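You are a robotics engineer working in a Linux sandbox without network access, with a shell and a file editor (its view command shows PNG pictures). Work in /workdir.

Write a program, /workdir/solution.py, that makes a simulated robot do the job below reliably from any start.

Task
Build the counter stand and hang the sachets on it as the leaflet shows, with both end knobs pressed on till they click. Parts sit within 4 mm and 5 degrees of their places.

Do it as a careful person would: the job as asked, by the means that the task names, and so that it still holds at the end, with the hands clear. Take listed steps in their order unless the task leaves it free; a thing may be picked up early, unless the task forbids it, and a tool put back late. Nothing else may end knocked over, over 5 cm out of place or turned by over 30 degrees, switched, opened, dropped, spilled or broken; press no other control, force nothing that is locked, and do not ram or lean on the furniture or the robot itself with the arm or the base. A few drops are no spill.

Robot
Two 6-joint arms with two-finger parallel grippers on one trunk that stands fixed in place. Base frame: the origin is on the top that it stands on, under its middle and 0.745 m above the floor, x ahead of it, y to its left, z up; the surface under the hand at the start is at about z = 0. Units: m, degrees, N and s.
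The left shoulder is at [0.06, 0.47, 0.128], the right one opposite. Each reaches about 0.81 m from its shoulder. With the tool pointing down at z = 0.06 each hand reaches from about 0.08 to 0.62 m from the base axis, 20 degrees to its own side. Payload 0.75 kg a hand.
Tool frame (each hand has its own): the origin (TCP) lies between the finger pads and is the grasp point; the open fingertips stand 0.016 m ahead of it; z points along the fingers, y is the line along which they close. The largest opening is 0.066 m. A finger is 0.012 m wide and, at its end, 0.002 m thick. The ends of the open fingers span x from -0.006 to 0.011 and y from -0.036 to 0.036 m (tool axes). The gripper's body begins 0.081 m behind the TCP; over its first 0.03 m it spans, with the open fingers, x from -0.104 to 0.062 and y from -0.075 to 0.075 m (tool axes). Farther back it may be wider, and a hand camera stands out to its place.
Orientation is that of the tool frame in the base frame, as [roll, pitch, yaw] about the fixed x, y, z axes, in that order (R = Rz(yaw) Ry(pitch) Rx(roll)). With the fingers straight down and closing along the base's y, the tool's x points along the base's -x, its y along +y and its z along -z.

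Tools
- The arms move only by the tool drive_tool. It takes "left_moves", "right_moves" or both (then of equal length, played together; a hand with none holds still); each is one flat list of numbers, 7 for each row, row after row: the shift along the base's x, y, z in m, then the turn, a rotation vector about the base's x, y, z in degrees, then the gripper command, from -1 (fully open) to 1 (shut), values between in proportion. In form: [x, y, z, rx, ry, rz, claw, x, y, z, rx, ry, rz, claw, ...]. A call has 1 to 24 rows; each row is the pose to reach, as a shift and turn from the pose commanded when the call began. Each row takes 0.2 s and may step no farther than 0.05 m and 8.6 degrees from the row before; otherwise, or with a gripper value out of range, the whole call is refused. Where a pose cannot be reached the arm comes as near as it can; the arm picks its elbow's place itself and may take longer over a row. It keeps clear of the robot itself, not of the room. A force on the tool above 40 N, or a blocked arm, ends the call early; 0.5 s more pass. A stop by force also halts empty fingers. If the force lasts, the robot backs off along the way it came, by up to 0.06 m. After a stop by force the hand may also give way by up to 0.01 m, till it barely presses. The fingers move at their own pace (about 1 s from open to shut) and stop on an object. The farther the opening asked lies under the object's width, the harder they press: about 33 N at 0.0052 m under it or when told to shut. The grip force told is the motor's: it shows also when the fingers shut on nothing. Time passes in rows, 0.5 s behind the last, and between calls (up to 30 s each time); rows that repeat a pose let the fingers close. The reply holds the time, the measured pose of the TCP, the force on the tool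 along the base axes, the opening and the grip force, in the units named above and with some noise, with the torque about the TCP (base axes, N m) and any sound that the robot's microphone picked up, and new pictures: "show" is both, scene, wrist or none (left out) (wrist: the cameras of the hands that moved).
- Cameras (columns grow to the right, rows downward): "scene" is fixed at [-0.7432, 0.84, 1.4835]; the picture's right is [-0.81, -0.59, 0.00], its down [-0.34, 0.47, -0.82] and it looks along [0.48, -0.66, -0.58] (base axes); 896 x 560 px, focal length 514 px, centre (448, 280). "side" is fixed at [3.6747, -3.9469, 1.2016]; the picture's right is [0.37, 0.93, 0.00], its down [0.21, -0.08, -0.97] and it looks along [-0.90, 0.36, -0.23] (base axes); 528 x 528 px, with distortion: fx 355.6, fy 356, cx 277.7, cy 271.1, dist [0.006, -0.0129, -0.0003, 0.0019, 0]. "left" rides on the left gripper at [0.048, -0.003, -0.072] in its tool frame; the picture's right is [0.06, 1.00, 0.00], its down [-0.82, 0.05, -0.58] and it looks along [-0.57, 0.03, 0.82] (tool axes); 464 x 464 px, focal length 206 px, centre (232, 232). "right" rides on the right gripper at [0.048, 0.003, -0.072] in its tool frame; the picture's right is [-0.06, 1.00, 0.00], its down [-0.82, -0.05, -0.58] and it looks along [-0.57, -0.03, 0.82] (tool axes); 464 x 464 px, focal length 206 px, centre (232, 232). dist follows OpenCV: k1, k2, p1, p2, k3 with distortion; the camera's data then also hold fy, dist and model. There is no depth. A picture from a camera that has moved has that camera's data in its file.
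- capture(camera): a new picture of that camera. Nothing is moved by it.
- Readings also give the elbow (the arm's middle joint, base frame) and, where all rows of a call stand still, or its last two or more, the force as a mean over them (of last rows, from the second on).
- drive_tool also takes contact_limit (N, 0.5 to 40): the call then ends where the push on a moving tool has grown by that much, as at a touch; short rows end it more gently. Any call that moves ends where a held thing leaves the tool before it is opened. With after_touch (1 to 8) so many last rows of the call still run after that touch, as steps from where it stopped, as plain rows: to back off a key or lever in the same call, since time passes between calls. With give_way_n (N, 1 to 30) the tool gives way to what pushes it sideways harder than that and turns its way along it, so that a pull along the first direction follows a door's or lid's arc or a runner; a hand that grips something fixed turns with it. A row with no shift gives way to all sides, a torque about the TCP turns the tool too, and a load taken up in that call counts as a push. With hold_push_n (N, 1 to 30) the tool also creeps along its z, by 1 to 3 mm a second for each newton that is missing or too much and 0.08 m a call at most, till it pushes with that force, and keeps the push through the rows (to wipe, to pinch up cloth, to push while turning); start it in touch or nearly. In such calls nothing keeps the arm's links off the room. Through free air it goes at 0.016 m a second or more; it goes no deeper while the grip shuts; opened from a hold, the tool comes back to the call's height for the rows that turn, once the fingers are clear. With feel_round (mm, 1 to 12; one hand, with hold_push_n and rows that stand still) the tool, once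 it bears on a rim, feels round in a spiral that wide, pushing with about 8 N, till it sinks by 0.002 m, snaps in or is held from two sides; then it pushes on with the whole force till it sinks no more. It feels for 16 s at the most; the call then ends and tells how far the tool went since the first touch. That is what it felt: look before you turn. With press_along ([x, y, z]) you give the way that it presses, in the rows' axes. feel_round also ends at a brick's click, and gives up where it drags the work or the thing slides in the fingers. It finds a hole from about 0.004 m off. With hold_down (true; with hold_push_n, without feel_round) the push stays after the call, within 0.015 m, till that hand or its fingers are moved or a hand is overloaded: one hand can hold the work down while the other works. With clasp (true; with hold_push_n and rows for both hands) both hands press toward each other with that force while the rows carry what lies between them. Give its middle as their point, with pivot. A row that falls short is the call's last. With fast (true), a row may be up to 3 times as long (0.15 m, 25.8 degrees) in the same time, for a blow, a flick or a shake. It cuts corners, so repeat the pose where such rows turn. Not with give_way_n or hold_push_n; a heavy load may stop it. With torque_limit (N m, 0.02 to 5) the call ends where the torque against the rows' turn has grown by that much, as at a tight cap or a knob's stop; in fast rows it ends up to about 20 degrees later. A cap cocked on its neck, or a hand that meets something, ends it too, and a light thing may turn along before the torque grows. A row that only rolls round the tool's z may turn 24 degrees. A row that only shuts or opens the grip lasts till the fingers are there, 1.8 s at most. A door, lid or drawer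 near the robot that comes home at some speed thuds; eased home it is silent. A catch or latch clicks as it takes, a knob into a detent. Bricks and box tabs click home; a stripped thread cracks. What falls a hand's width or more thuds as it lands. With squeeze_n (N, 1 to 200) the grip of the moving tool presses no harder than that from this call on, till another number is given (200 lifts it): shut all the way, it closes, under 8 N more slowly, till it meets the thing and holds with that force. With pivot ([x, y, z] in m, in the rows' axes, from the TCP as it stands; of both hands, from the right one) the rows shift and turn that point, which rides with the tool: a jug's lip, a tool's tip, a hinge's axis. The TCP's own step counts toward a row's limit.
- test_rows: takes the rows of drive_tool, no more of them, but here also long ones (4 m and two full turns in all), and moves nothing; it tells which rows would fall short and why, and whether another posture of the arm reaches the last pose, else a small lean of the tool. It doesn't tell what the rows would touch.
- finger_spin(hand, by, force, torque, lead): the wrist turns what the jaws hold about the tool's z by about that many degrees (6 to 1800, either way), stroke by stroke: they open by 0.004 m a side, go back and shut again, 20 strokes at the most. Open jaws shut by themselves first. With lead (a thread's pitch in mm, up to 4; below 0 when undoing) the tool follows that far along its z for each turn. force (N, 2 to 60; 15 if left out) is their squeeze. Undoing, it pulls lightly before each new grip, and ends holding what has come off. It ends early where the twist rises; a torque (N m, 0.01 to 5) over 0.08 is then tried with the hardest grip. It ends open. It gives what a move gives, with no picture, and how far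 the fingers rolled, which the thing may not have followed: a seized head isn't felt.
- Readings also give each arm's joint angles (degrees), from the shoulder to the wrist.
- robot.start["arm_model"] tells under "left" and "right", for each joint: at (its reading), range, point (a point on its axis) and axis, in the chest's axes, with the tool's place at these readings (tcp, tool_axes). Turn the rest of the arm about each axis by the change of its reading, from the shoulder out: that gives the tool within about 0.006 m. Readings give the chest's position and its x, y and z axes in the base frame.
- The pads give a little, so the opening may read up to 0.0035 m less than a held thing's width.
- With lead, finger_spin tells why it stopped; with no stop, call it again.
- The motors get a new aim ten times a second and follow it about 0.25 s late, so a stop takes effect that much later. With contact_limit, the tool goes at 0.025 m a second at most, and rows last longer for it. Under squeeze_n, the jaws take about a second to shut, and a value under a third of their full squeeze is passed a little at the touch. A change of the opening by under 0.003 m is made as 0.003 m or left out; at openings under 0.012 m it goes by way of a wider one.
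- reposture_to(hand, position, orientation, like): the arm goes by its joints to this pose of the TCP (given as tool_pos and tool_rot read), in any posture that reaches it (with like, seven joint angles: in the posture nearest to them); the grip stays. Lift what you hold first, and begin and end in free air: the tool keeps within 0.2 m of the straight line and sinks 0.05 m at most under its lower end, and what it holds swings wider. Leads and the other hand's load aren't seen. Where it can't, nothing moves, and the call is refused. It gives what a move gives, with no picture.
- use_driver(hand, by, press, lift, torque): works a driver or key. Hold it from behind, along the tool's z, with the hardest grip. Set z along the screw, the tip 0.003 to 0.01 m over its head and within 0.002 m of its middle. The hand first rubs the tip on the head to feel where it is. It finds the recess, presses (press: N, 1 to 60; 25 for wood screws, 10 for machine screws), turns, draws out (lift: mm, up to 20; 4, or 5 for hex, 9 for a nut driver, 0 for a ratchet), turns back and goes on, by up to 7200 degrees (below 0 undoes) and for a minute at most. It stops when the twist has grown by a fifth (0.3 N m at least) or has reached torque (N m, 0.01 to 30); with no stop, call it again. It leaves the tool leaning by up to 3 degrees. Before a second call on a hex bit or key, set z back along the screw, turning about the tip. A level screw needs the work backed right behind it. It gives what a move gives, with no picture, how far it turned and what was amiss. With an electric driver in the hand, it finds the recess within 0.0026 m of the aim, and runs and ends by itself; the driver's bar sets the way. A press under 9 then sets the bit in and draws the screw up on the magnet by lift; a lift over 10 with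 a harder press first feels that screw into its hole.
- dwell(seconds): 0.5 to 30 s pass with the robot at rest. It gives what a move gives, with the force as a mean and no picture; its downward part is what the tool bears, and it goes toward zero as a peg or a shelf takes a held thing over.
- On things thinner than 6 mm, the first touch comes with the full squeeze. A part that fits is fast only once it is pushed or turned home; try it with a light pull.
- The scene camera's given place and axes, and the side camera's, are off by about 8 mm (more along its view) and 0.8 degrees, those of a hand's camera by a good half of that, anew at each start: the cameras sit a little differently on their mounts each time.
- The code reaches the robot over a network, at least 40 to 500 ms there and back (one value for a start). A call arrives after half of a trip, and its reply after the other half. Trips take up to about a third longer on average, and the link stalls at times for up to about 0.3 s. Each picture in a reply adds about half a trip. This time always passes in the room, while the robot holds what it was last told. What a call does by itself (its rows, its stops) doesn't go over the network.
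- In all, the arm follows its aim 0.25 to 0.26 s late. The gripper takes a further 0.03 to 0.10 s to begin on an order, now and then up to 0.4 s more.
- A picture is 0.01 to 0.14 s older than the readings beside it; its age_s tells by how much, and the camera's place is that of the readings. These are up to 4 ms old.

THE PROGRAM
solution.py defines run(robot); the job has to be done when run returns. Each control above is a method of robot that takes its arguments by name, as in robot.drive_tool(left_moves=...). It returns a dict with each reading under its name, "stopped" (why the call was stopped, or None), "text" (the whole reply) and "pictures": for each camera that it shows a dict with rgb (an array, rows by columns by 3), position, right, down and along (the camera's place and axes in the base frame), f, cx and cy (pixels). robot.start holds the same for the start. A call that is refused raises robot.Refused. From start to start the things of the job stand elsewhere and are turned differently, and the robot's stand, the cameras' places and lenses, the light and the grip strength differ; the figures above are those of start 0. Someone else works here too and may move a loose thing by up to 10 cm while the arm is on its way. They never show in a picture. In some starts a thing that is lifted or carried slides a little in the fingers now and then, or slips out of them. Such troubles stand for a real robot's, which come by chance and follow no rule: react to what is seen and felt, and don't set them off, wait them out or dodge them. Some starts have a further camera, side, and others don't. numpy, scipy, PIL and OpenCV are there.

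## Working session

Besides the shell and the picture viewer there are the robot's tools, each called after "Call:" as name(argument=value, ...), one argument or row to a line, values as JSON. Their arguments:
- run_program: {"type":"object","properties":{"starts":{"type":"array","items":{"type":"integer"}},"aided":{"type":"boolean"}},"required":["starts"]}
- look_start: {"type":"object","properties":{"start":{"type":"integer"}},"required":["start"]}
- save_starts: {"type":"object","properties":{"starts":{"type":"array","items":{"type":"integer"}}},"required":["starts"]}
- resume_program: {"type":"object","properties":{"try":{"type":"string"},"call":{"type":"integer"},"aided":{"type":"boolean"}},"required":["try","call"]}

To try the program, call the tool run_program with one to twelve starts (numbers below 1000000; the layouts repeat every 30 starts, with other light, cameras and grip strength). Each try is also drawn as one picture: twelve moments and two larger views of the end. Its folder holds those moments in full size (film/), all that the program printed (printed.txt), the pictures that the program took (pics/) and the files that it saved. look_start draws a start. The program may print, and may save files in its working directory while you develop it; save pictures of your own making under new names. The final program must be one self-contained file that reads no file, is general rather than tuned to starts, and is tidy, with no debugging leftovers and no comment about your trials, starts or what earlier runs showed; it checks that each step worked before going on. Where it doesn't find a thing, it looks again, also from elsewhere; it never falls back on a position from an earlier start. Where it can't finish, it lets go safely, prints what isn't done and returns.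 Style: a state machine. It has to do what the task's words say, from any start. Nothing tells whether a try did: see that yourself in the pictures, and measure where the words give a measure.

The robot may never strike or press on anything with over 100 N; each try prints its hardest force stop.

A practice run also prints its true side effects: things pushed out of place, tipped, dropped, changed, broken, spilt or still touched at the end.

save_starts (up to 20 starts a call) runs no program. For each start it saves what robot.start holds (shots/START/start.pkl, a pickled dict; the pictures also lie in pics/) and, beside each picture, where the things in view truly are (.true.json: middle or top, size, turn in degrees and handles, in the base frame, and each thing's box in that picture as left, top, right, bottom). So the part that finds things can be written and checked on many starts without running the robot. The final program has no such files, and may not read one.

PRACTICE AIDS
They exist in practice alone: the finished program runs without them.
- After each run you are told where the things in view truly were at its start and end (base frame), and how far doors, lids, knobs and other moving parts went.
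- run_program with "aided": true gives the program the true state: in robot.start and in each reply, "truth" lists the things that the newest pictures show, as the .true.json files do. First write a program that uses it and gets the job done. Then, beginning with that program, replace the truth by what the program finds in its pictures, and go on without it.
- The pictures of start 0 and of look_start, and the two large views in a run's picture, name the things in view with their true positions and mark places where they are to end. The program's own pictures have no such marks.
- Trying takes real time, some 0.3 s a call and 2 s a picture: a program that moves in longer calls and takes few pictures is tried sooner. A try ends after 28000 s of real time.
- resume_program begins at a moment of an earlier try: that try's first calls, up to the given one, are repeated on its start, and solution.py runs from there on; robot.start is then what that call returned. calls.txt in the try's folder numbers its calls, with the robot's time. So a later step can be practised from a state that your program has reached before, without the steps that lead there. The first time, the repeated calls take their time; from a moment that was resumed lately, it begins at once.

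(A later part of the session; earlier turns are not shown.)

Call:
run_program(
  starts=[0,1,4,7,12,13,14,15,16,17,18,19],
)

```text
start 0: the program ran to its end; ended at 45 s after 16 calls; force stops 0; side effects: none; picture: runs/010_start0/film.png
truly, at the start (base frame, m): stand foot middle [0.278, -0.026, 0.016], turned 11.0 degrees; post middle [0.183, 0.182, 0.076], turned 104.0 degrees; post middle [0.191, -0.273, 0.076], turned -69.0 degrees; peg rail middle [0.371, 0.25, 0.015], turned -90.0 degrees; hazelnut sachet middle [0.281, 0.214, 0.053], turned -90.0 degrees; pistachio sachet middle [0.164, -0.225, 0.05], turned -8.0 degrees; chickpea sachet middle [0.249, 0.355, 0.053], turned 115.0 degrees; raisin sachet middle [0.21, -0.184, 0.011], turned -113.0 degrees; post middle [0.25, 0.156, 0.076], turned 87.0 degrees; post middle [0.19, -0.358, 0.076], turned 8.0 degrees; peg rail middle [0.37, -0.36, 0.015], turned -90.0 degrees; raisin sachet middle [0.281, 0.286, 0.053], turned -90.0 degrees; chickpea sachet middle [0.281, -0.396, 0.053], turned -90.0 degrees; pistachio sachet middle [0.28, -0.274, 0.053], turned 86.0 degrees; hazelnut sachet middle [0.186, 0.042, 0.014], turned -21.0 degrees; header sign middle [0.533, -0.302, 0.007], turned -82.0 degrees
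truly, at the end (base frame, m): stand foot middle [0.278, -0.026, 0.016], turned 11.0 degrees; post middle [0.183, 0.182, 0.076], turned 104.0 degrees; post middle [0.191, -0.273, 0.076], turned -69.0 degrees; peg rail middle [0.371, 0.25, 0.015], turned -90.0 degrees; hazelnut sachet middle [0.281, 0.214, 0.053], turned -90.0 degrees; pistachio sachet middle [0.164, -0.225, 0.05], turned -8.0 degrees; chickpea sachet middle [0.249, 0.355, 0.053], turned 115.0 degrees; raisin sachet middle [0.21, -0.184, 0.011], turned -113.0 degrees; post middle [0.25, 0.156, 0.076], turned 87.0 degrees; post middle [0.19, -0.358, 0.076], turned 8.0 degrees; peg rail middle [0.37, -0.36, 0.015], turned -90.0 degrees; raisin sachet middle [0.281, 0.286, 0.053], turned -90.0 degrees; chickpea sachet middle [0.281, -0.396, 0.053], turned -90.0 degrees; pistachio sachet middle [0.28, -0.274, 0.053], turned 86.0 degrees; hazelnut sachet middle [0.186, 0.042, 0.014], turned -21.0 degrees; header sign middle [0.533, -0.302, 0.007], turned -82.0 degrees

start 1: the program ran to its end; ended at 47 s after 16 calls; force stops 0; side effects: none; picture: runs/010_start1/film.png
truly, at the start (base frame, m): stand foot middle [0.32, -0.019, 0.016], turned 23.0 degrees; post middle [0.251, 0.177, 0.076], turned 127.0 degrees; post middle [0.287, -0.179, 0.076], turned 162.0 degrees; peg rail middle [0.421, 0.3, 0.015], turned -90.0 degrees; hazelnut sachet middle [0.331, 0.264, 0.053], turned -90.0 degrees; pistachio sachet middle [0.166, -0.205, 0.009], turned -31.0 degrees; chickpea sachet middle [0.299, 0.429, 0.053], turned 81.0 degrees; raisin sachet middle [0.331, -0.418, 0.053], turned -90.0 degrees; post middle [0.243, 0.241, 0.076], turned 175.0 degrees; post middle [0.285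, -0.385, 0.076], turned 98.0 degrees; peg rail middle [0.405, -0.282, 0.015], turned -92.0 degrees; raisin sachet middle [0.331, 0.336, 0.053], turned -90.0 degrees; chickpea sachet middle [0.331, -0.346, 0.053], turned -90.0 degrees; pistachio sachet middle [0.235, -0.388, 0.053], turned -121.0 degrees; hazelnut sachet middle [0.299, 0.199, 0.053], turned -98.0 degrees; header sign middle [0.488, -0.31, 0.039], turned -90.0 degrees
truly, at the end (base frame, m): stand foot middle [0.32, -0.019, 0.016], turned 23.0 degrees; post middle [0.251, 0.177, 0.076], turned 127.0 degrees; post middle [0.287, -0.179, 0.076], turned 162.0 degrees; peg rail middle [0.421, 0.3, 0.015], turned -90.0 degrees; hazelnut sachet middle [0.331, 0.264, 0.053], turned -90.0 degrees; pistachio sachet middle [0.166, -0.205, 0.009], turned -31.0 degrees; chickpea sachet middle [0.299, 0.429, 0.053], turned 81.0 degrees; raisin sachet middle [0.331, -0.418, 0.053], turned -90.0 degrees; post middle [0.243, 0.241, 0.076], turned 175.0 degrees; post middle [0.285, -0.385, 0.076], turned 98.0 degrees; peg rail middle [0.405, -0.282, 0.015], turned -92.0 degrees; raisin sachet middle [0.331, 0.336, 0.053], turned -90.0 degrees; chickpea sachet middle [0.331, -0.346, 0.053], turned -90.0 degrees; pistachio sachet middle [0.235, -0.388, 0.053], turned -121.0 degrees; hazelnut sachet middle [0.299, 0.199, 0.053], turned -98.0 degrees; header sign middle [0.488, -0.31, 0.039], turned -90.0 degrees

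start 4: the program ran to its end; ended at 44 s after 16 calls; force stops 0; side effects: none; picture: runs/010_start4/film.png
truly, at the start (base frame, m): stand foot middle [0.275, -0.034, 0.016], turned -166.0 degrees; post middle [0.184, 0.211, 0.076], turned 94.0 degrees; post middle [0.231, -0.165, 0.076], turned 151.0 degrees; peg rail middle [0.371, 0.3, 0.015], turned -90.0 degrees; hazelnut sachet middle [0.281, 0.264, 0.053], turned -90.0 degrees; pistachio sachet middle [0.265, -0.283, 0.053], turned -70.0 degrees; chickpea sachet middle [0.281, 0.408, 0.053], turned -90.0 degrees; raisin sachet middle [0.15, -0.304, 0.011], turned -148.0 degrees; post middle [0.211, 0.28, 0.076], turned -90.0 degrees; post middle [0.216, -0.302, 0.076], turned -119.0 degrees; peg rail middle [0.375, -0.296, 0.015], turned -91.0 degrees; raisin sachet middle [0.139, 0.09, 0.009], turned 163.0 degrees; chickpea sachet middle [0.217, -0.42, 0.053], turned 174.0 degrees; pistachio sachet middle [0.132, -0.173, 0.009], turned -119.0 degrees; hazelnut sachet middle [0.281, 0.192, 0.053], turned -90.0 degrees; header sign middle [0.443, -0.297, 0.039], turned -91.0 degrees
truly, at the end (base frame, m): stand foot middle [0.275, -0.034, 0.016], turned -166.0 degrees; post middle [0.184, 0.211, 0.076], turned 94.0 degrees; post middle [0.231, -0.165, 0.076], turned 151.0 degrees; peg rail middle [0.371, 0.3, 0.015], turned -90.0 degrees; hazelnut sachet middle [0.281, 0.264, 0.053], turned -90.0 degrees; pistachio sachet middle [0.265, -0.283, 0.053], turned -70.0 degrees; chickpea sachet middle [0.281, 0.408, 0.053], turned -90.0 degrees; raisin sachet middle [0.15, -0.304, 0.011], turned -148.0 degrees; post middle [0.211, 0.28, 0.076], turned -90.0 degrees; post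 middle [0.216, -0.302, 0.076], turned -119.0 degrees; peg rail middle [0.375, -0.296, 0.015], turned -91.0 degrees; raisin sachet middle [0.139, 0.09, 0.009], turned 163.0 degrees; chickpea sachet middle [0.217, -0.42, 0.053], turned 174.0 degrees; pistachio sachet middle [0.132, -0.173, 0.009], turned -119.0 degrees; hazelnut sachet middle [0.281, 0.192, 0.053], turned -90.0 degrees; header sign middle [0.443, -0.297, 0.039], turned -91.0 degrees

start 7: the program ran to its end; ended at 46 s after 16 calls; force stops 0; side effects: none; picture: runs/010_start7/film.png
truly, at the start (base frame, m): stand foot middle [0.354, -0.027, 0.016], turned -179.0 degrees; post middle [0.177, 0.108, 0.015], turned 136.0 degrees; post middle [0.264, -0.193, 0.076], turned -2.0 degrees; peg rail middle [0.42, 0.3, 0.015], turned -90.0 degrees; hazelnut sachet middle [0.278, 0.235, 0.053], turned 3.0 degrees; pistachio sachet middle [0.23, -0.27, 0.053], turned 34.0 degrees; chickpea sachet middle [0.211, 0.496, 0.009], turned -148.0 degrees; raisin sachet middle [0.292, -0.418, 0.053], turned -80.0 degrees; post middle [0.328, 0.527, 0.015], turned 3.0 degrees; post middle [0.229, -0.398, 0.076], turned 157.0 degrees; peg rail middle [0.414, -0.309, 0.015], turned -90.0 degrees; raisin sachet middle [0.331, 0.336, 0.053], turned -90.0 degrees; chickpea sachet middle [0.324, -0.345, 0.053], turned -90.0 degrees; pistachio sachet middle [0.292, -0.267, 0.053], turned 61.0 degrees; hazelnut sachet middle [0.331, 0.192, 0.053], turned -90.0 degrees; header sign middle [0.481, -0.308, 0.039], turned -90.0 degrees
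truly, at the end (base frame, m): stand foot middle [0.354, -0.027, 0.016], turned -179.0 degrees; post middle [0.177, 0.108, 0.015], turned 136.0 degrees; post middle [0.264, -0.193, 0.076], turned -2.0 degrees; peg rail middle [0.42, 0.3, 0.015], turned -90.0 degrees; hazelnut sachet middle [0.278, 0.235, 0.053], turned 3.0 degrees; pistachio sachet middle [0.23, -0.27, 0.053], turned 34.0 degrees; chickpea sachet middle [0.211, 0.496, 0.009], turned -148.0 degrees; raisin sachet middle [0.292, -0.418, 0.053], turned -80.0 degrees; post middle [0.328, 0.527, 0.015], turned 3.0 degrees; post middle [0.229, -0.398, 0.076], turned 157.0 degrees; peg rail middle [0.414, -0.309, 0.015], turned -90.0 degrees; raisin sachet middle [0.331, 0.336, 0.053], turned -90.0 degrees; chickpea sachet middle [0.324, -0.345, 0.053], turned -90.0 degrees; pistachio sachet middle [0.292, -0.267, 0.053], turned 61.0 degrees; hazelnut sachet middle [0.331, 0.192, 0.053], turned -90.0 degrees; header sign middle [0.481, -0.308, 0.039], turned -90.0 degrees

start 12: the program ran to its end; ended at 47 s after 16 calls; force stops 0; side effects: none; picture: runs/010_start12/film.png
truly, at the start (base frame, m): stand foot middle [0.27, -0.079, 0.016], turned 23.0 degrees; post middle [0.185, 0.13, 0.076], turned -162.0 degrees; post middle [0.183, -0.229, 0.076], turned 29.0 degrees; peg rail middle [0.375, 0.232, 0.015], turned -95.0 degrees; hazelnut sachet middle [0.281, 0.214, 0.053], turned -90.0 degrees; pistachio sachet middle [0.281, -0.324, 0.053], turned -90.0 degrees; chickpea sachet middle [0.252, 0.376, 0.053], turned -147.0 degrees; raisin sachet middle [0.281, -0.468, 0.053], turned -90.0 degrees; post middle [0.236, 0.017, 0.017], turned 176.0 degrees; post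 middle [0.111, -0.348, 0.015], turned 81.0 degrees; peg rail middle [0.37, -0.36, 0.015], turned -90.0 degrees; raisin sachet middle [0.281, 0.286, 0.053], turned -90.0 degrees; chickpea sachet middle [0.204, -0.485, 0.053], turned 49.0 degrees; pistachio sachet middle [0.183, -0.285, 0.053], turned -1.0 degrees; hazelnut sachet middle [0.281, 0.142, 0.053], turned -90.0 degrees; header sign middle [0.438, -0.36, 0.039], turned -90.0 degrees
truly, at the end (base frame, m): stand foot middle [0.27, -0.079, 0.016], turned 23.0 degrees; post middle [0.185, 0.13, 0.076], turned -162.0 degrees; post middle [0.183, -0.229, 0.076], turned 29.0 degrees; peg rail middle [0.375, 0.232, 0.015], turned -95.0 degrees; hazelnut sachet middle [0.281, 0.214, 0.053], turned -90.0 degrees; pistachio sachet middle [0.281, -0.324, 0.053], turned -90.0 degrees; chickpea sachet middle [0.252, 0.376, 0.053], turned -147.0 degrees; raisin sachet middle [0.281, -0.468, 0.053], turned -90.0 degrees; post middle [0.236, 0.017, 0.017], turned 176.0 degrees; post middle [0.111, -0.348, 0.015], turned 81.0 degrees; peg rail middle [0.37, -0.36, 0.015], turned -90.0 degrees; raisin sachet middle [0.281, 0.286, 0.053], turned -90.0 degrees; chickpea sachet middle [0.204, -0.485, 0.053], turned 49.0 degrees; pistachio sachet middle [0.183, -0.285, 0.053], turned -1.0 degrees; hazelnut sachet middle [0.281, 0.142, 0.053], turned -90.0 degrees; header sign middle [0.438, -0.36, 0.039], turned -90.0 degrees

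start 13: the program ran to its end; ended at 50 s after 16 calls; force stops 0; side effects: none; picture: runs/010_start13/film.png
truly, at the start (base frame, m): stand foot middle [0.388, -0.01, 0.016], turned -85.0 degrees; post middle [0.28, 0.163, 0.076], turned 133.0 degrees; post middle [0.336, -0.298, 0.076], turned -7.0 degrees; peg rail middle [0.412, 0.299, 0.015], turned -90.0 degrees; hazelnut sachet middle [0.322, 0.263, 0.053], turned -90.0 degrees; pistachio sachet middle [0.289, -0.096, 0.009], turned -14.0 degrees; chickpea sachet middle [0.151, 0.22, 0.009], turned -67.0 degrees; raisin sachet middle [0.331, -0.416, 0.053], turned -92.0 degrees; post middle [0.252, 0.279, 0.076], turned -90.0 degrees; post middle [0.239, -0.236, 0.076], turned 88.0 degrees; peg rail middle [0.423, -0.311, 0.015], turned -92.0 degrees; raisin sachet middle [0.322, 0.335, 0.053], turned -90.0 degrees; chickpea sachet middle [0.259, -0.424, 0.053], turned -134.0 degrees; pistachio sachet middle [0.337, -0.2, 0.053], turned -92.0 degrees; hazelnut sachet middle [0.276, 0.108, 0.013], turned 55.0 degrees; header sign middle [0.491, -0.313, 0.039], turned -92.0 degrees
truly, at the end (base frame, m): stand foot middle [0.388, -0.01, 0.016], turned -85.0 degrees; post middle [0.28, 0.163, 0.076], turned 133.0 degrees; post middle [0.336, -0.298, 0.076], turned -7.0 degrees; peg rail middle [0.412, 0.299, 0.015], turned -90.0 degrees; hazelnut sachet middle [0.322, 0.263, 0.053], turned -90.0 degrees; pistachio sachet middle [0.289, -0.096, 0.009], turned -14.0 degrees; chickpea sachet middle [0.151, 0.22, 0.009], turned -67.0 degrees; raisin sachet middle [0.331, -0.416, 0.053], turned -92.0 degrees; post middle [0.252, 0.279, 0.076], turned -90.0 degrees; post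 middle [0.239, -0.236, 0.076], turned 88.0 degrees; peg rail middle [0.423, -0.311, 0.015], turned -92.0 degrees; raisin sachet middle [0.322, 0.335, 0.053], turned -90.0 degrees; chickpea sachet middle [0.259, -0.424, 0.053], turned -134.0 degrees; pistachio sachet middle [0.337, -0.2, 0.053], turned -92.0 degrees; hazelnut sachet middle [0.276, 0.108, 0.013], turned 55.0 degrees; header sign middle [0.491, -0.313, 0.039], turned -92.0 degrees

start 14: the program ran to its end; ended at 52 s after 16 calls; force stops 0; side effects: none; picture: runs/010_start14/film.png
truly, at the start (base frame, m): stand foot middle [0.343, -0.077, 0.016], turned -169.0 degrees; post middle [0.246, 0.077, 0.076], turned 39.0 degrees; post middle [0.244, -0.283, 0.076], turned 171.0 degrees; peg rail middle [0.422, 0.211, 0.015], turned 96.0 degrees; hazelnut sachet middle [0.158, 0.141, 0.009], turned -79.0 degrees; pistachio sachet middle [0.222, -0.523, 0.053], turned 135.0 degrees; chickpea sachet middle [0.331, 0.308, 0.053], turned -90.0 degrees; raisin sachet middle [0.316, -0.513, 0.053], turned -93.0 degrees; post middle [0.288, 0.146, 0.076], turned 27.0 degrees; post middle [0.268, -0.364, 0.076], turned -32.0 degrees; peg rail middle [0.411, -0.41, 0.015], turned -93.0 degrees; raisin sachet middle [0.331, 0.236, 0.053], turned -90.0 degrees; chickpea sachet middle [0.32, -0.441, 0.053], turned -93.0 degrees; pistachio sachet middle [0.328, -0.297, 0.053], turned -93.0 degrees; hazelnut sachet middle [0.331, 0.092, 0.053], turned -90.0 degrees; header sign middle [0.478, -0.414, 0.039], turned -93.0 degrees
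truly, at the end (base frame, m): stand foot middle [0.343, -0.077, 0.016], turned -169.0 degrees; post middle [0.246, 0.077, 0.076], turned 39.0 degrees; post middle [0.244, -0.283, 0.076], turned 171.0 degrees; peg rail middle [0.422, 0.211, 0.015], turned 96.0 degrees; hazelnut sachet middle [0.158, 0.141, 0.009], turned -79.0 degrees; pistachio sachet middle [0.222, -0.523, 0.053], turned 135.0 degrees; chickpea sachet middle [0.331, 0.308, 0.053], turned -90.0 degrees; raisin sachet middle [0.316, -0.513, 0.053], turned -93.0 degrees; post middle [0.288, 0.146, 0.076], turned 27.0 degrees; post middle [0.268, -0.364, 0.076], turned -32.0 degrees; peg rail middle [0.411, -0.41, 0.015], turned -93.0 degrees; raisin sachet middle [0.331, 0.236, 0.053], turned -90.0 degrees; chickpea sachet middle [0.32, -0.441, 0.053], turned -93.0 degrees; pistachio sachet middle [0.328, -0.297, 0.053], turned -93.0 degrees; hazelnut sachet middle [0.331, 0.092, 0.053], turned -90.0 degrees; header sign middle [0.478, -0.414, 0.039], turned -93.0 degrees

start 15: the program ran to its end; ended at 44 s after 16 calls; force stops 0; side effects: none; picture: runs/010_start15/film.png
truly, at the start (base frame, m): stand foot middle [0.329, -0.091, 0.016], turned 173.0 degrees; post middle [0.262, 0.13, 0.076], turned 81.0 degrees; post middle [0.243, -0.341, 0.076], turned 19.0 degrees; peg rail middle [0.421, 0.2, 0.015], turned -90.0 degrees; hazelnut sachet middle [0.298, -0.001, 0.013], turned -127.0 degrees; pistachio sachet middle [0.251, -0.483, 0.053], turned -152.0 degrees; chickpea sachet middle [0.213, 0.4, 0.009], turned 36.0 degrees; raisin sachet middle [0.259, -0.546, 0.053], turned -13.0 degrees; post middle [0.261, 0.18, 0.076], turned -90.0 degrees; post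 middle [0.266, -0.422, 0.076], turned -79.0 degrees; peg rail middle [0.42, -0.41, 0.015], turned -90.0 degrees; raisin sachet middle [0.331, 0.25, 0.053], turned -87.0 degrees; chickpea sachet middle [0.343, -0.35, 0.053], turned 10.0 degrees; pistachio sachet middle [0.159, -0.274, 0.009], turned -100.0 degrees; hazelnut sachet middle [0.331, 0.092, 0.053], turned -90.0 degrees; header sign middle [0.488, -0.41, 0.039], turned -90.0 degrees
truly, at the end (base frame, m): stand foot middle [0.329, -0.091, 0.016], turned 173.0 degrees; post middle [0.262, 0.13, 0.076], turned 81.0 degrees; post middle [0.243, -0.341, 0.076], turned 19.0 degrees; peg rail middle [0.421, 0.2, 0.015], turned -90.0 degrees; hazelnut sachet middle [0.298, -0.001, 0.013], turned -127.0 degrees; pistachio sachet middle [0.251, -0.483, 0.053], turned -152.0 degrees; chickpea sachet middle [0.213, 0.4, 0.009], turned 36.0 degrees; raisin sachet middle [0.259, -0.546, 0.053], turned -13.0 degrees; post middle [0.261, 0.18, 0.076], turned -90.0 degrees; post middle [0.266, -0.422, 0.076], turned -79.0 degrees; peg rail middle [0.42, -0.41, 0.015], turned -90.0 degrees; raisin sachet middle [0.331, 0.25, 0.053], turned -87.0 degrees; chickpea sachet middle [0.343, -0.35, 0.053], turned 10.0 degrees; pistachio sachet middle [0.159, -0.274, 0.009], turned -100.0 degrees; hazelnut sachet middle [0.331, 0.092, 0.053], turned -90.0 degrees; header sign middle [0.488, -0.41, 0.039], turned -90.0 degrees

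start 16: the program ran to its end; ended at 53 s after 16 calls; force stops 0; side effects: none; picture: runs/010_start16/film.png
truly, at the start (base frame, m): stand foot middle [0.361, -0.107, 0.016], turned -157.0 degrees; post middle [0.148, 0.124, 0.015], turned 92.0 degrees; post middle [0.19, -0.189, 0.015], turned -151.0 degrees; peg rail middle [0.421, 0.2, 0.015], turned -90.0 degrees; hazelnut sachet middle [0.183, 0.365, 0.009], turned -124.0 degrees; pistachio sachet middle [0.284, -0.489, 0.053], turned -9.0 degrees; chickpea sachet middle [0.331, 0.308, 0.053], turned -90.0 degrees; raisin sachet middle [0.331, -0.518, 0.053], turned -90.0 degrees; post middle [0.278, 0.058, 0.076], turned -8.0 degrees; post middle [0.282, -0.427, 0.076], turned 179.0 degrees; peg rail middle [0.42, -0.41, 0.015], turned -90.0 degrees; raisin sachet middle [0.289, 0.172, 0.053], turned 163.0 degrees; chickpea sachet middle [0.18, -0.573, 0.009], turned -45.0 degrees; pistachio sachet middle [0.269, -0.338, 0.053], turned 21.0 degrees; hazelnut sachet middle [0.331, 0.092, 0.053], turned -90.0 degrees; header sign middle [0.488, -0.41, 0.039], turned -90.0 degrees
truly, at the end (base frame, m): stand foot middle [0.361, -0.107, 0.016], turned -157.0 degrees; post middle [0.148, 0.124, 0.015], turned 92.0 degrees; post middle [0.19, -0.189, 0.015], turned -151.0 degrees; peg rail middle [0.421, 0.2, 0.015], turned -90.0 degrees; hazelnut sachet middle [0.183, 0.365, 0.009], turned -124.0 degrees; pistachio sachet middle [0.284, -0.489, 0.053], turned -9.0 degrees; chickpea sachet middle [0.331, 0.308, 0.053], turned -90.0 degrees; raisin sachet middle [0.331, -0.518, 0.053], turned -90.0 degrees; post middle [0.278, 0.058, 0.076], turned -8.0 degrees; post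 middle [0.282, -0.427, 0.076], turned 179.0 degrees; peg rail middle [0.42, -0.41, 0.015], turned -90.0 degrees; raisin sachet middle [0.289, 0.172, 0.053], turned 163.0 degrees; chickpea sachet middle [0.18, -0.573, 0.009], turned -45.0 degrees; pistachio sachet middle [0.269, -0.338, 0.053], turned 21.0 degrees; hazelnut sachet middle [0.331, 0.092, 0.053], turned -90.0 degrees; header sign middle [0.488, -0.41, 0.039], turned -90.0 degrees

start 17: the program ran to its end; ended at 44 s after 16 calls; force stops 0; side effects: none; picture: runs/010_start17/film.png
truly, at the start (base frame, m): stand foot middle [0.387, -0.002, 0.016], turned -93.0 degrees; post middle [0.261, 0.21, 0.076], turned -90.0 degrees; post middle [0.261, -0.22, 0.076], turned -90.0 degrees; peg rail middle [0.421, 0.3, 0.015], turned -90.0 degrees; hazelnut sachet middle [0.253, 0.163, 0.053], turned 168.0 degrees; pistachio sachet middle [0.331, -0.274, 0.053], turned -90.0 degrees; chickpea sachet middle [0.314, 0.38, 0.053], turned 27.0 degrees; raisin sachet middle [0.242, -0.266, 0.053], turned 22.0 degrees; post middle [0.261, 0.28, 0.076], turned -90.0 degrees; post middle [0.171, -0.112, 0.015], turned -131.0 degrees; peg rail middle [0.42, -0.31, 0.015], turned -90.0 degrees; raisin sachet middle [0.342, 0.309, 0.053], turned -39.0 degrees; chickpea sachet middle [0.271, -0.414, 0.053], turned 174.0 degrees; pistachio sachet middle [0.31, -0.178, 0.053], turned -114.0 degrees; hazelnut sachet middle [0.349, 0.233, 0.053], turned -122.0 degrees; header sign middle [0.488, -0.31, 0.039], turned -90.0 degrees
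truly, at the end (base frame, m): stand foot middle [0.387, -0.002, 0.016], turned -93.0 degrees; post middle [0.261, 0.21, 0.076], turned -90.0 degrees; post middle [0.261, -0.22, 0.076], turned -90.0 degrees; peg rail middle [0.421, 0.3, 0.015], turned -90.0 degrees; hazelnut sachet middle [0.253, 0.163, 0.053], turned 168.0 degrees; pistachio sachet middle [0.331, -0.274, 0.053], turned -90.0 degrees; chickpea sachet middle [0.314, 0.38, 0.053], turned 27.0 degrees; raisin sachet middle [0.242, -0.266, 0.053], turned 22.0 degrees; post middle [0.261, 0.28, 0.076], turned -90.0 degrees; post middle [0.171, -0.112, 0.015], turned -131.0 degrees; peg rail middle [0.42, -0.31, 0.015], turned -90.0 degrees; raisin sachet middle [0.342, 0.309, 0.053], turned -39.0 degrees; chickpea sachet middle [0.271, -0.414, 0.053], turned 174.0 degrees; pistachio sachet middle [0.31, -0.178, 0.053], turned -114.0 degrees; hazelnut sachet middle [0.349, 0.233, 0.053], turned -122.0 degrees; header sign middle [0.488, -0.31, 0.039], turned -90.0 degrees

start 18: the program ran to its end; ended at 47 s after 16 calls; force stops 0; side effects: none; picture: runs/010_start18/film.png
truly, at the start (base frame, m): stand foot middle [0.26, -0.079, 0.016], turned -153.0 degrees; post middle [0.104, 0.158, 0.015], turned 98.0 degrees; post middle [0.198, -0.253, 0.076], turned 28.0 degrees; peg rail middle [0.366, 0.191, 0.015], turned 95.0 degrees; hazelnut sachet middle [0.281, 0.214, 0.053], turned -90.0 degrees; pistachio sachet middle [0.281, -0.324, 0.053], turned -90.0 degrees; chickpea sachet middle [0.373, 0.383, 0.053], turned -35.0 degrees; raisin sachet middle [0.236, -0.488, 0.053], turned 45.0 degrees; post middle [0.211, 0.23, 0.076], turned -90.0 degrees; post middle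 [0.211, -0.34, 0.076], turned -90.0 degrees; peg rail middle [0.37, -0.36, 0.015], turned -90.0 degrees; raisin sachet middle [0.281, 0.286, 0.053], turned -90.0 degrees; chickpea sachet middle [0.281, -0.396, 0.053], turned -90.0 degrees; pistachio sachet middle [0.281, -0.252, 0.053], turned -90.0 degrees; hazelnut sachet middle [0.201, 0.112, 0.053], turned -8.0 degrees; header sign middle [0.438, -0.36, 0.039], turned -90.0 degrees
truly, at the end (base frame, m): stand foot middle [0.26, -0.079, 0.016], turned -153.0 degrees; post middle [0.104, 0.158, 0.015], turned 98.0 degrees; post middle [0.198, -0.253, 0.076], turned 28.0 degrees; peg rail middle [0.366, 0.191, 0.015], turned 95.0 degrees; hazelnut sachet middle [0.281, 0.214, 0.053], turned -90.0 degrees; pistachio sachet middle [0.281, -0.324, 0.053], turned -90.0 degrees; chickpea sachet middle [0.373, 0.383, 0.053], turned -35.0 degrees; raisin sachet middle [0.236, -0.488, 0.053], turned 45.0 degrees; post middle [0.211, 0.23, 0.076], turned -90.0 degrees; post middle [0.211, -0.34, 0.076], turned -90.0 degrees; peg rail middle [0.37, -0.36, 0.015], turned -90.0 degrees; raisin sachet middle [0.281, 0.286, 0.053], turned -90.0 degrees; chickpea sachet middle [0.281, -0.396, 0.053], turned -90.0 degrees; pistachio sachet middle [0.281, -0.252, 0.053], turned -90.0 degrees; hazelnut sachet middle [0.201, 0.112, 0.053], turned -8.0 degrees; header sign middle [0.438, -0.36, 0.039], turned -90.0 degrees

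start 19: the program ran to its end; ended at 44 s after 16 calls; force stops 0; side effects: none; picture: runs/010_start19/film.png
truly, at the start (base frame, m): stand foot middle [0.353, -0.055, 0.016], turned -4.0 degrees; post middle [0.288, 0.2, 0.076], turned -84.0 degrees; post middle [0.149, -0.179, 0.015], turned -89.0 degrees; peg rail middle [0.421, 0.348, 0.015], turned 89.0 degrees; hazelnut sachet middle [0.21, 0.214, 0.049], turned 4.0 degrees; pistachio sachet middle [0.331, -0.274, 0.053], turned -90.0 degrees; chickpea sachet middle [0.311, 0.297, 0.053], turned -166.0 degrees; raisin sachet middle [0.275, -0.236, 0.053], turned 76.0 degrees; post middle [0.148, 0.271, 0.015], turned -86.0 degrees; post middle [0.242, -0.306, 0.076], turned 50.0 degrees; peg rail middle [0.42, -0.31, 0.015], turned -90.0 degrees; raisin sachet middle [0.33, 0.36, 0.053], turned 2.0 degrees; chickpea sachet middle [0.297, -0.379, 0.053], turned 76.0 degrees; pistachio sachet middle [0.331, -0.202, 0.053], turned -90.0 degrees; hazelnut sachet middle [0.258, 0.096, 0.009], turned -19.0 degrees; header sign middle [0.488, -0.31, 0.039], turned -90.0 degrees
truly, at the end (base frame, m): stand foot middle [0.353, -0.055, 0.016], turned -4.0 degrees; post middle [0.288, 0.2, 0.076], turned -84.0 degrees; post middle [0.149, -0.179, 0.015], turned -89.0 degrees; peg rail middle [0.421, 0.348, 0.015], turned 89.0 degrees; hazelnut sachet middle [0.21, 0.214, 0.049], turned 4.0 degrees; pistachio sachet middle [0.331, -0.274, 0.053], turned -90.0 degrees; chickpea sachet middle [0.311, 0.297, 0.053], turned -166.0 degrees; raisin sachet middle [0.275, -0.236, 0.053], turned 76.0 degrees; post middle [0.148, 0.271, 0.015], turned -86.0 degrees; post middle [0.242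, -0.306, 0.076], turned 50.0 degrees; peg rail middle [0.42, -0.31, 0.015], turned -90.0 degrees; raisin sachet middle [0.33, 0.36, 0.053], turned 2.0 degrees; chickpea sachet middle [0.297, -0.379, 0.053], turned 76.0 degrees; pistachio sachet middle [0.331, -0.202, 0.053], turned -90.0 degrees; hazelnut sachet middle [0.258, 0.096, 0.009], turned -19.0 degrees; header sign middle [0.488, -0.31, 0.039], turned -90.0 degrees
```

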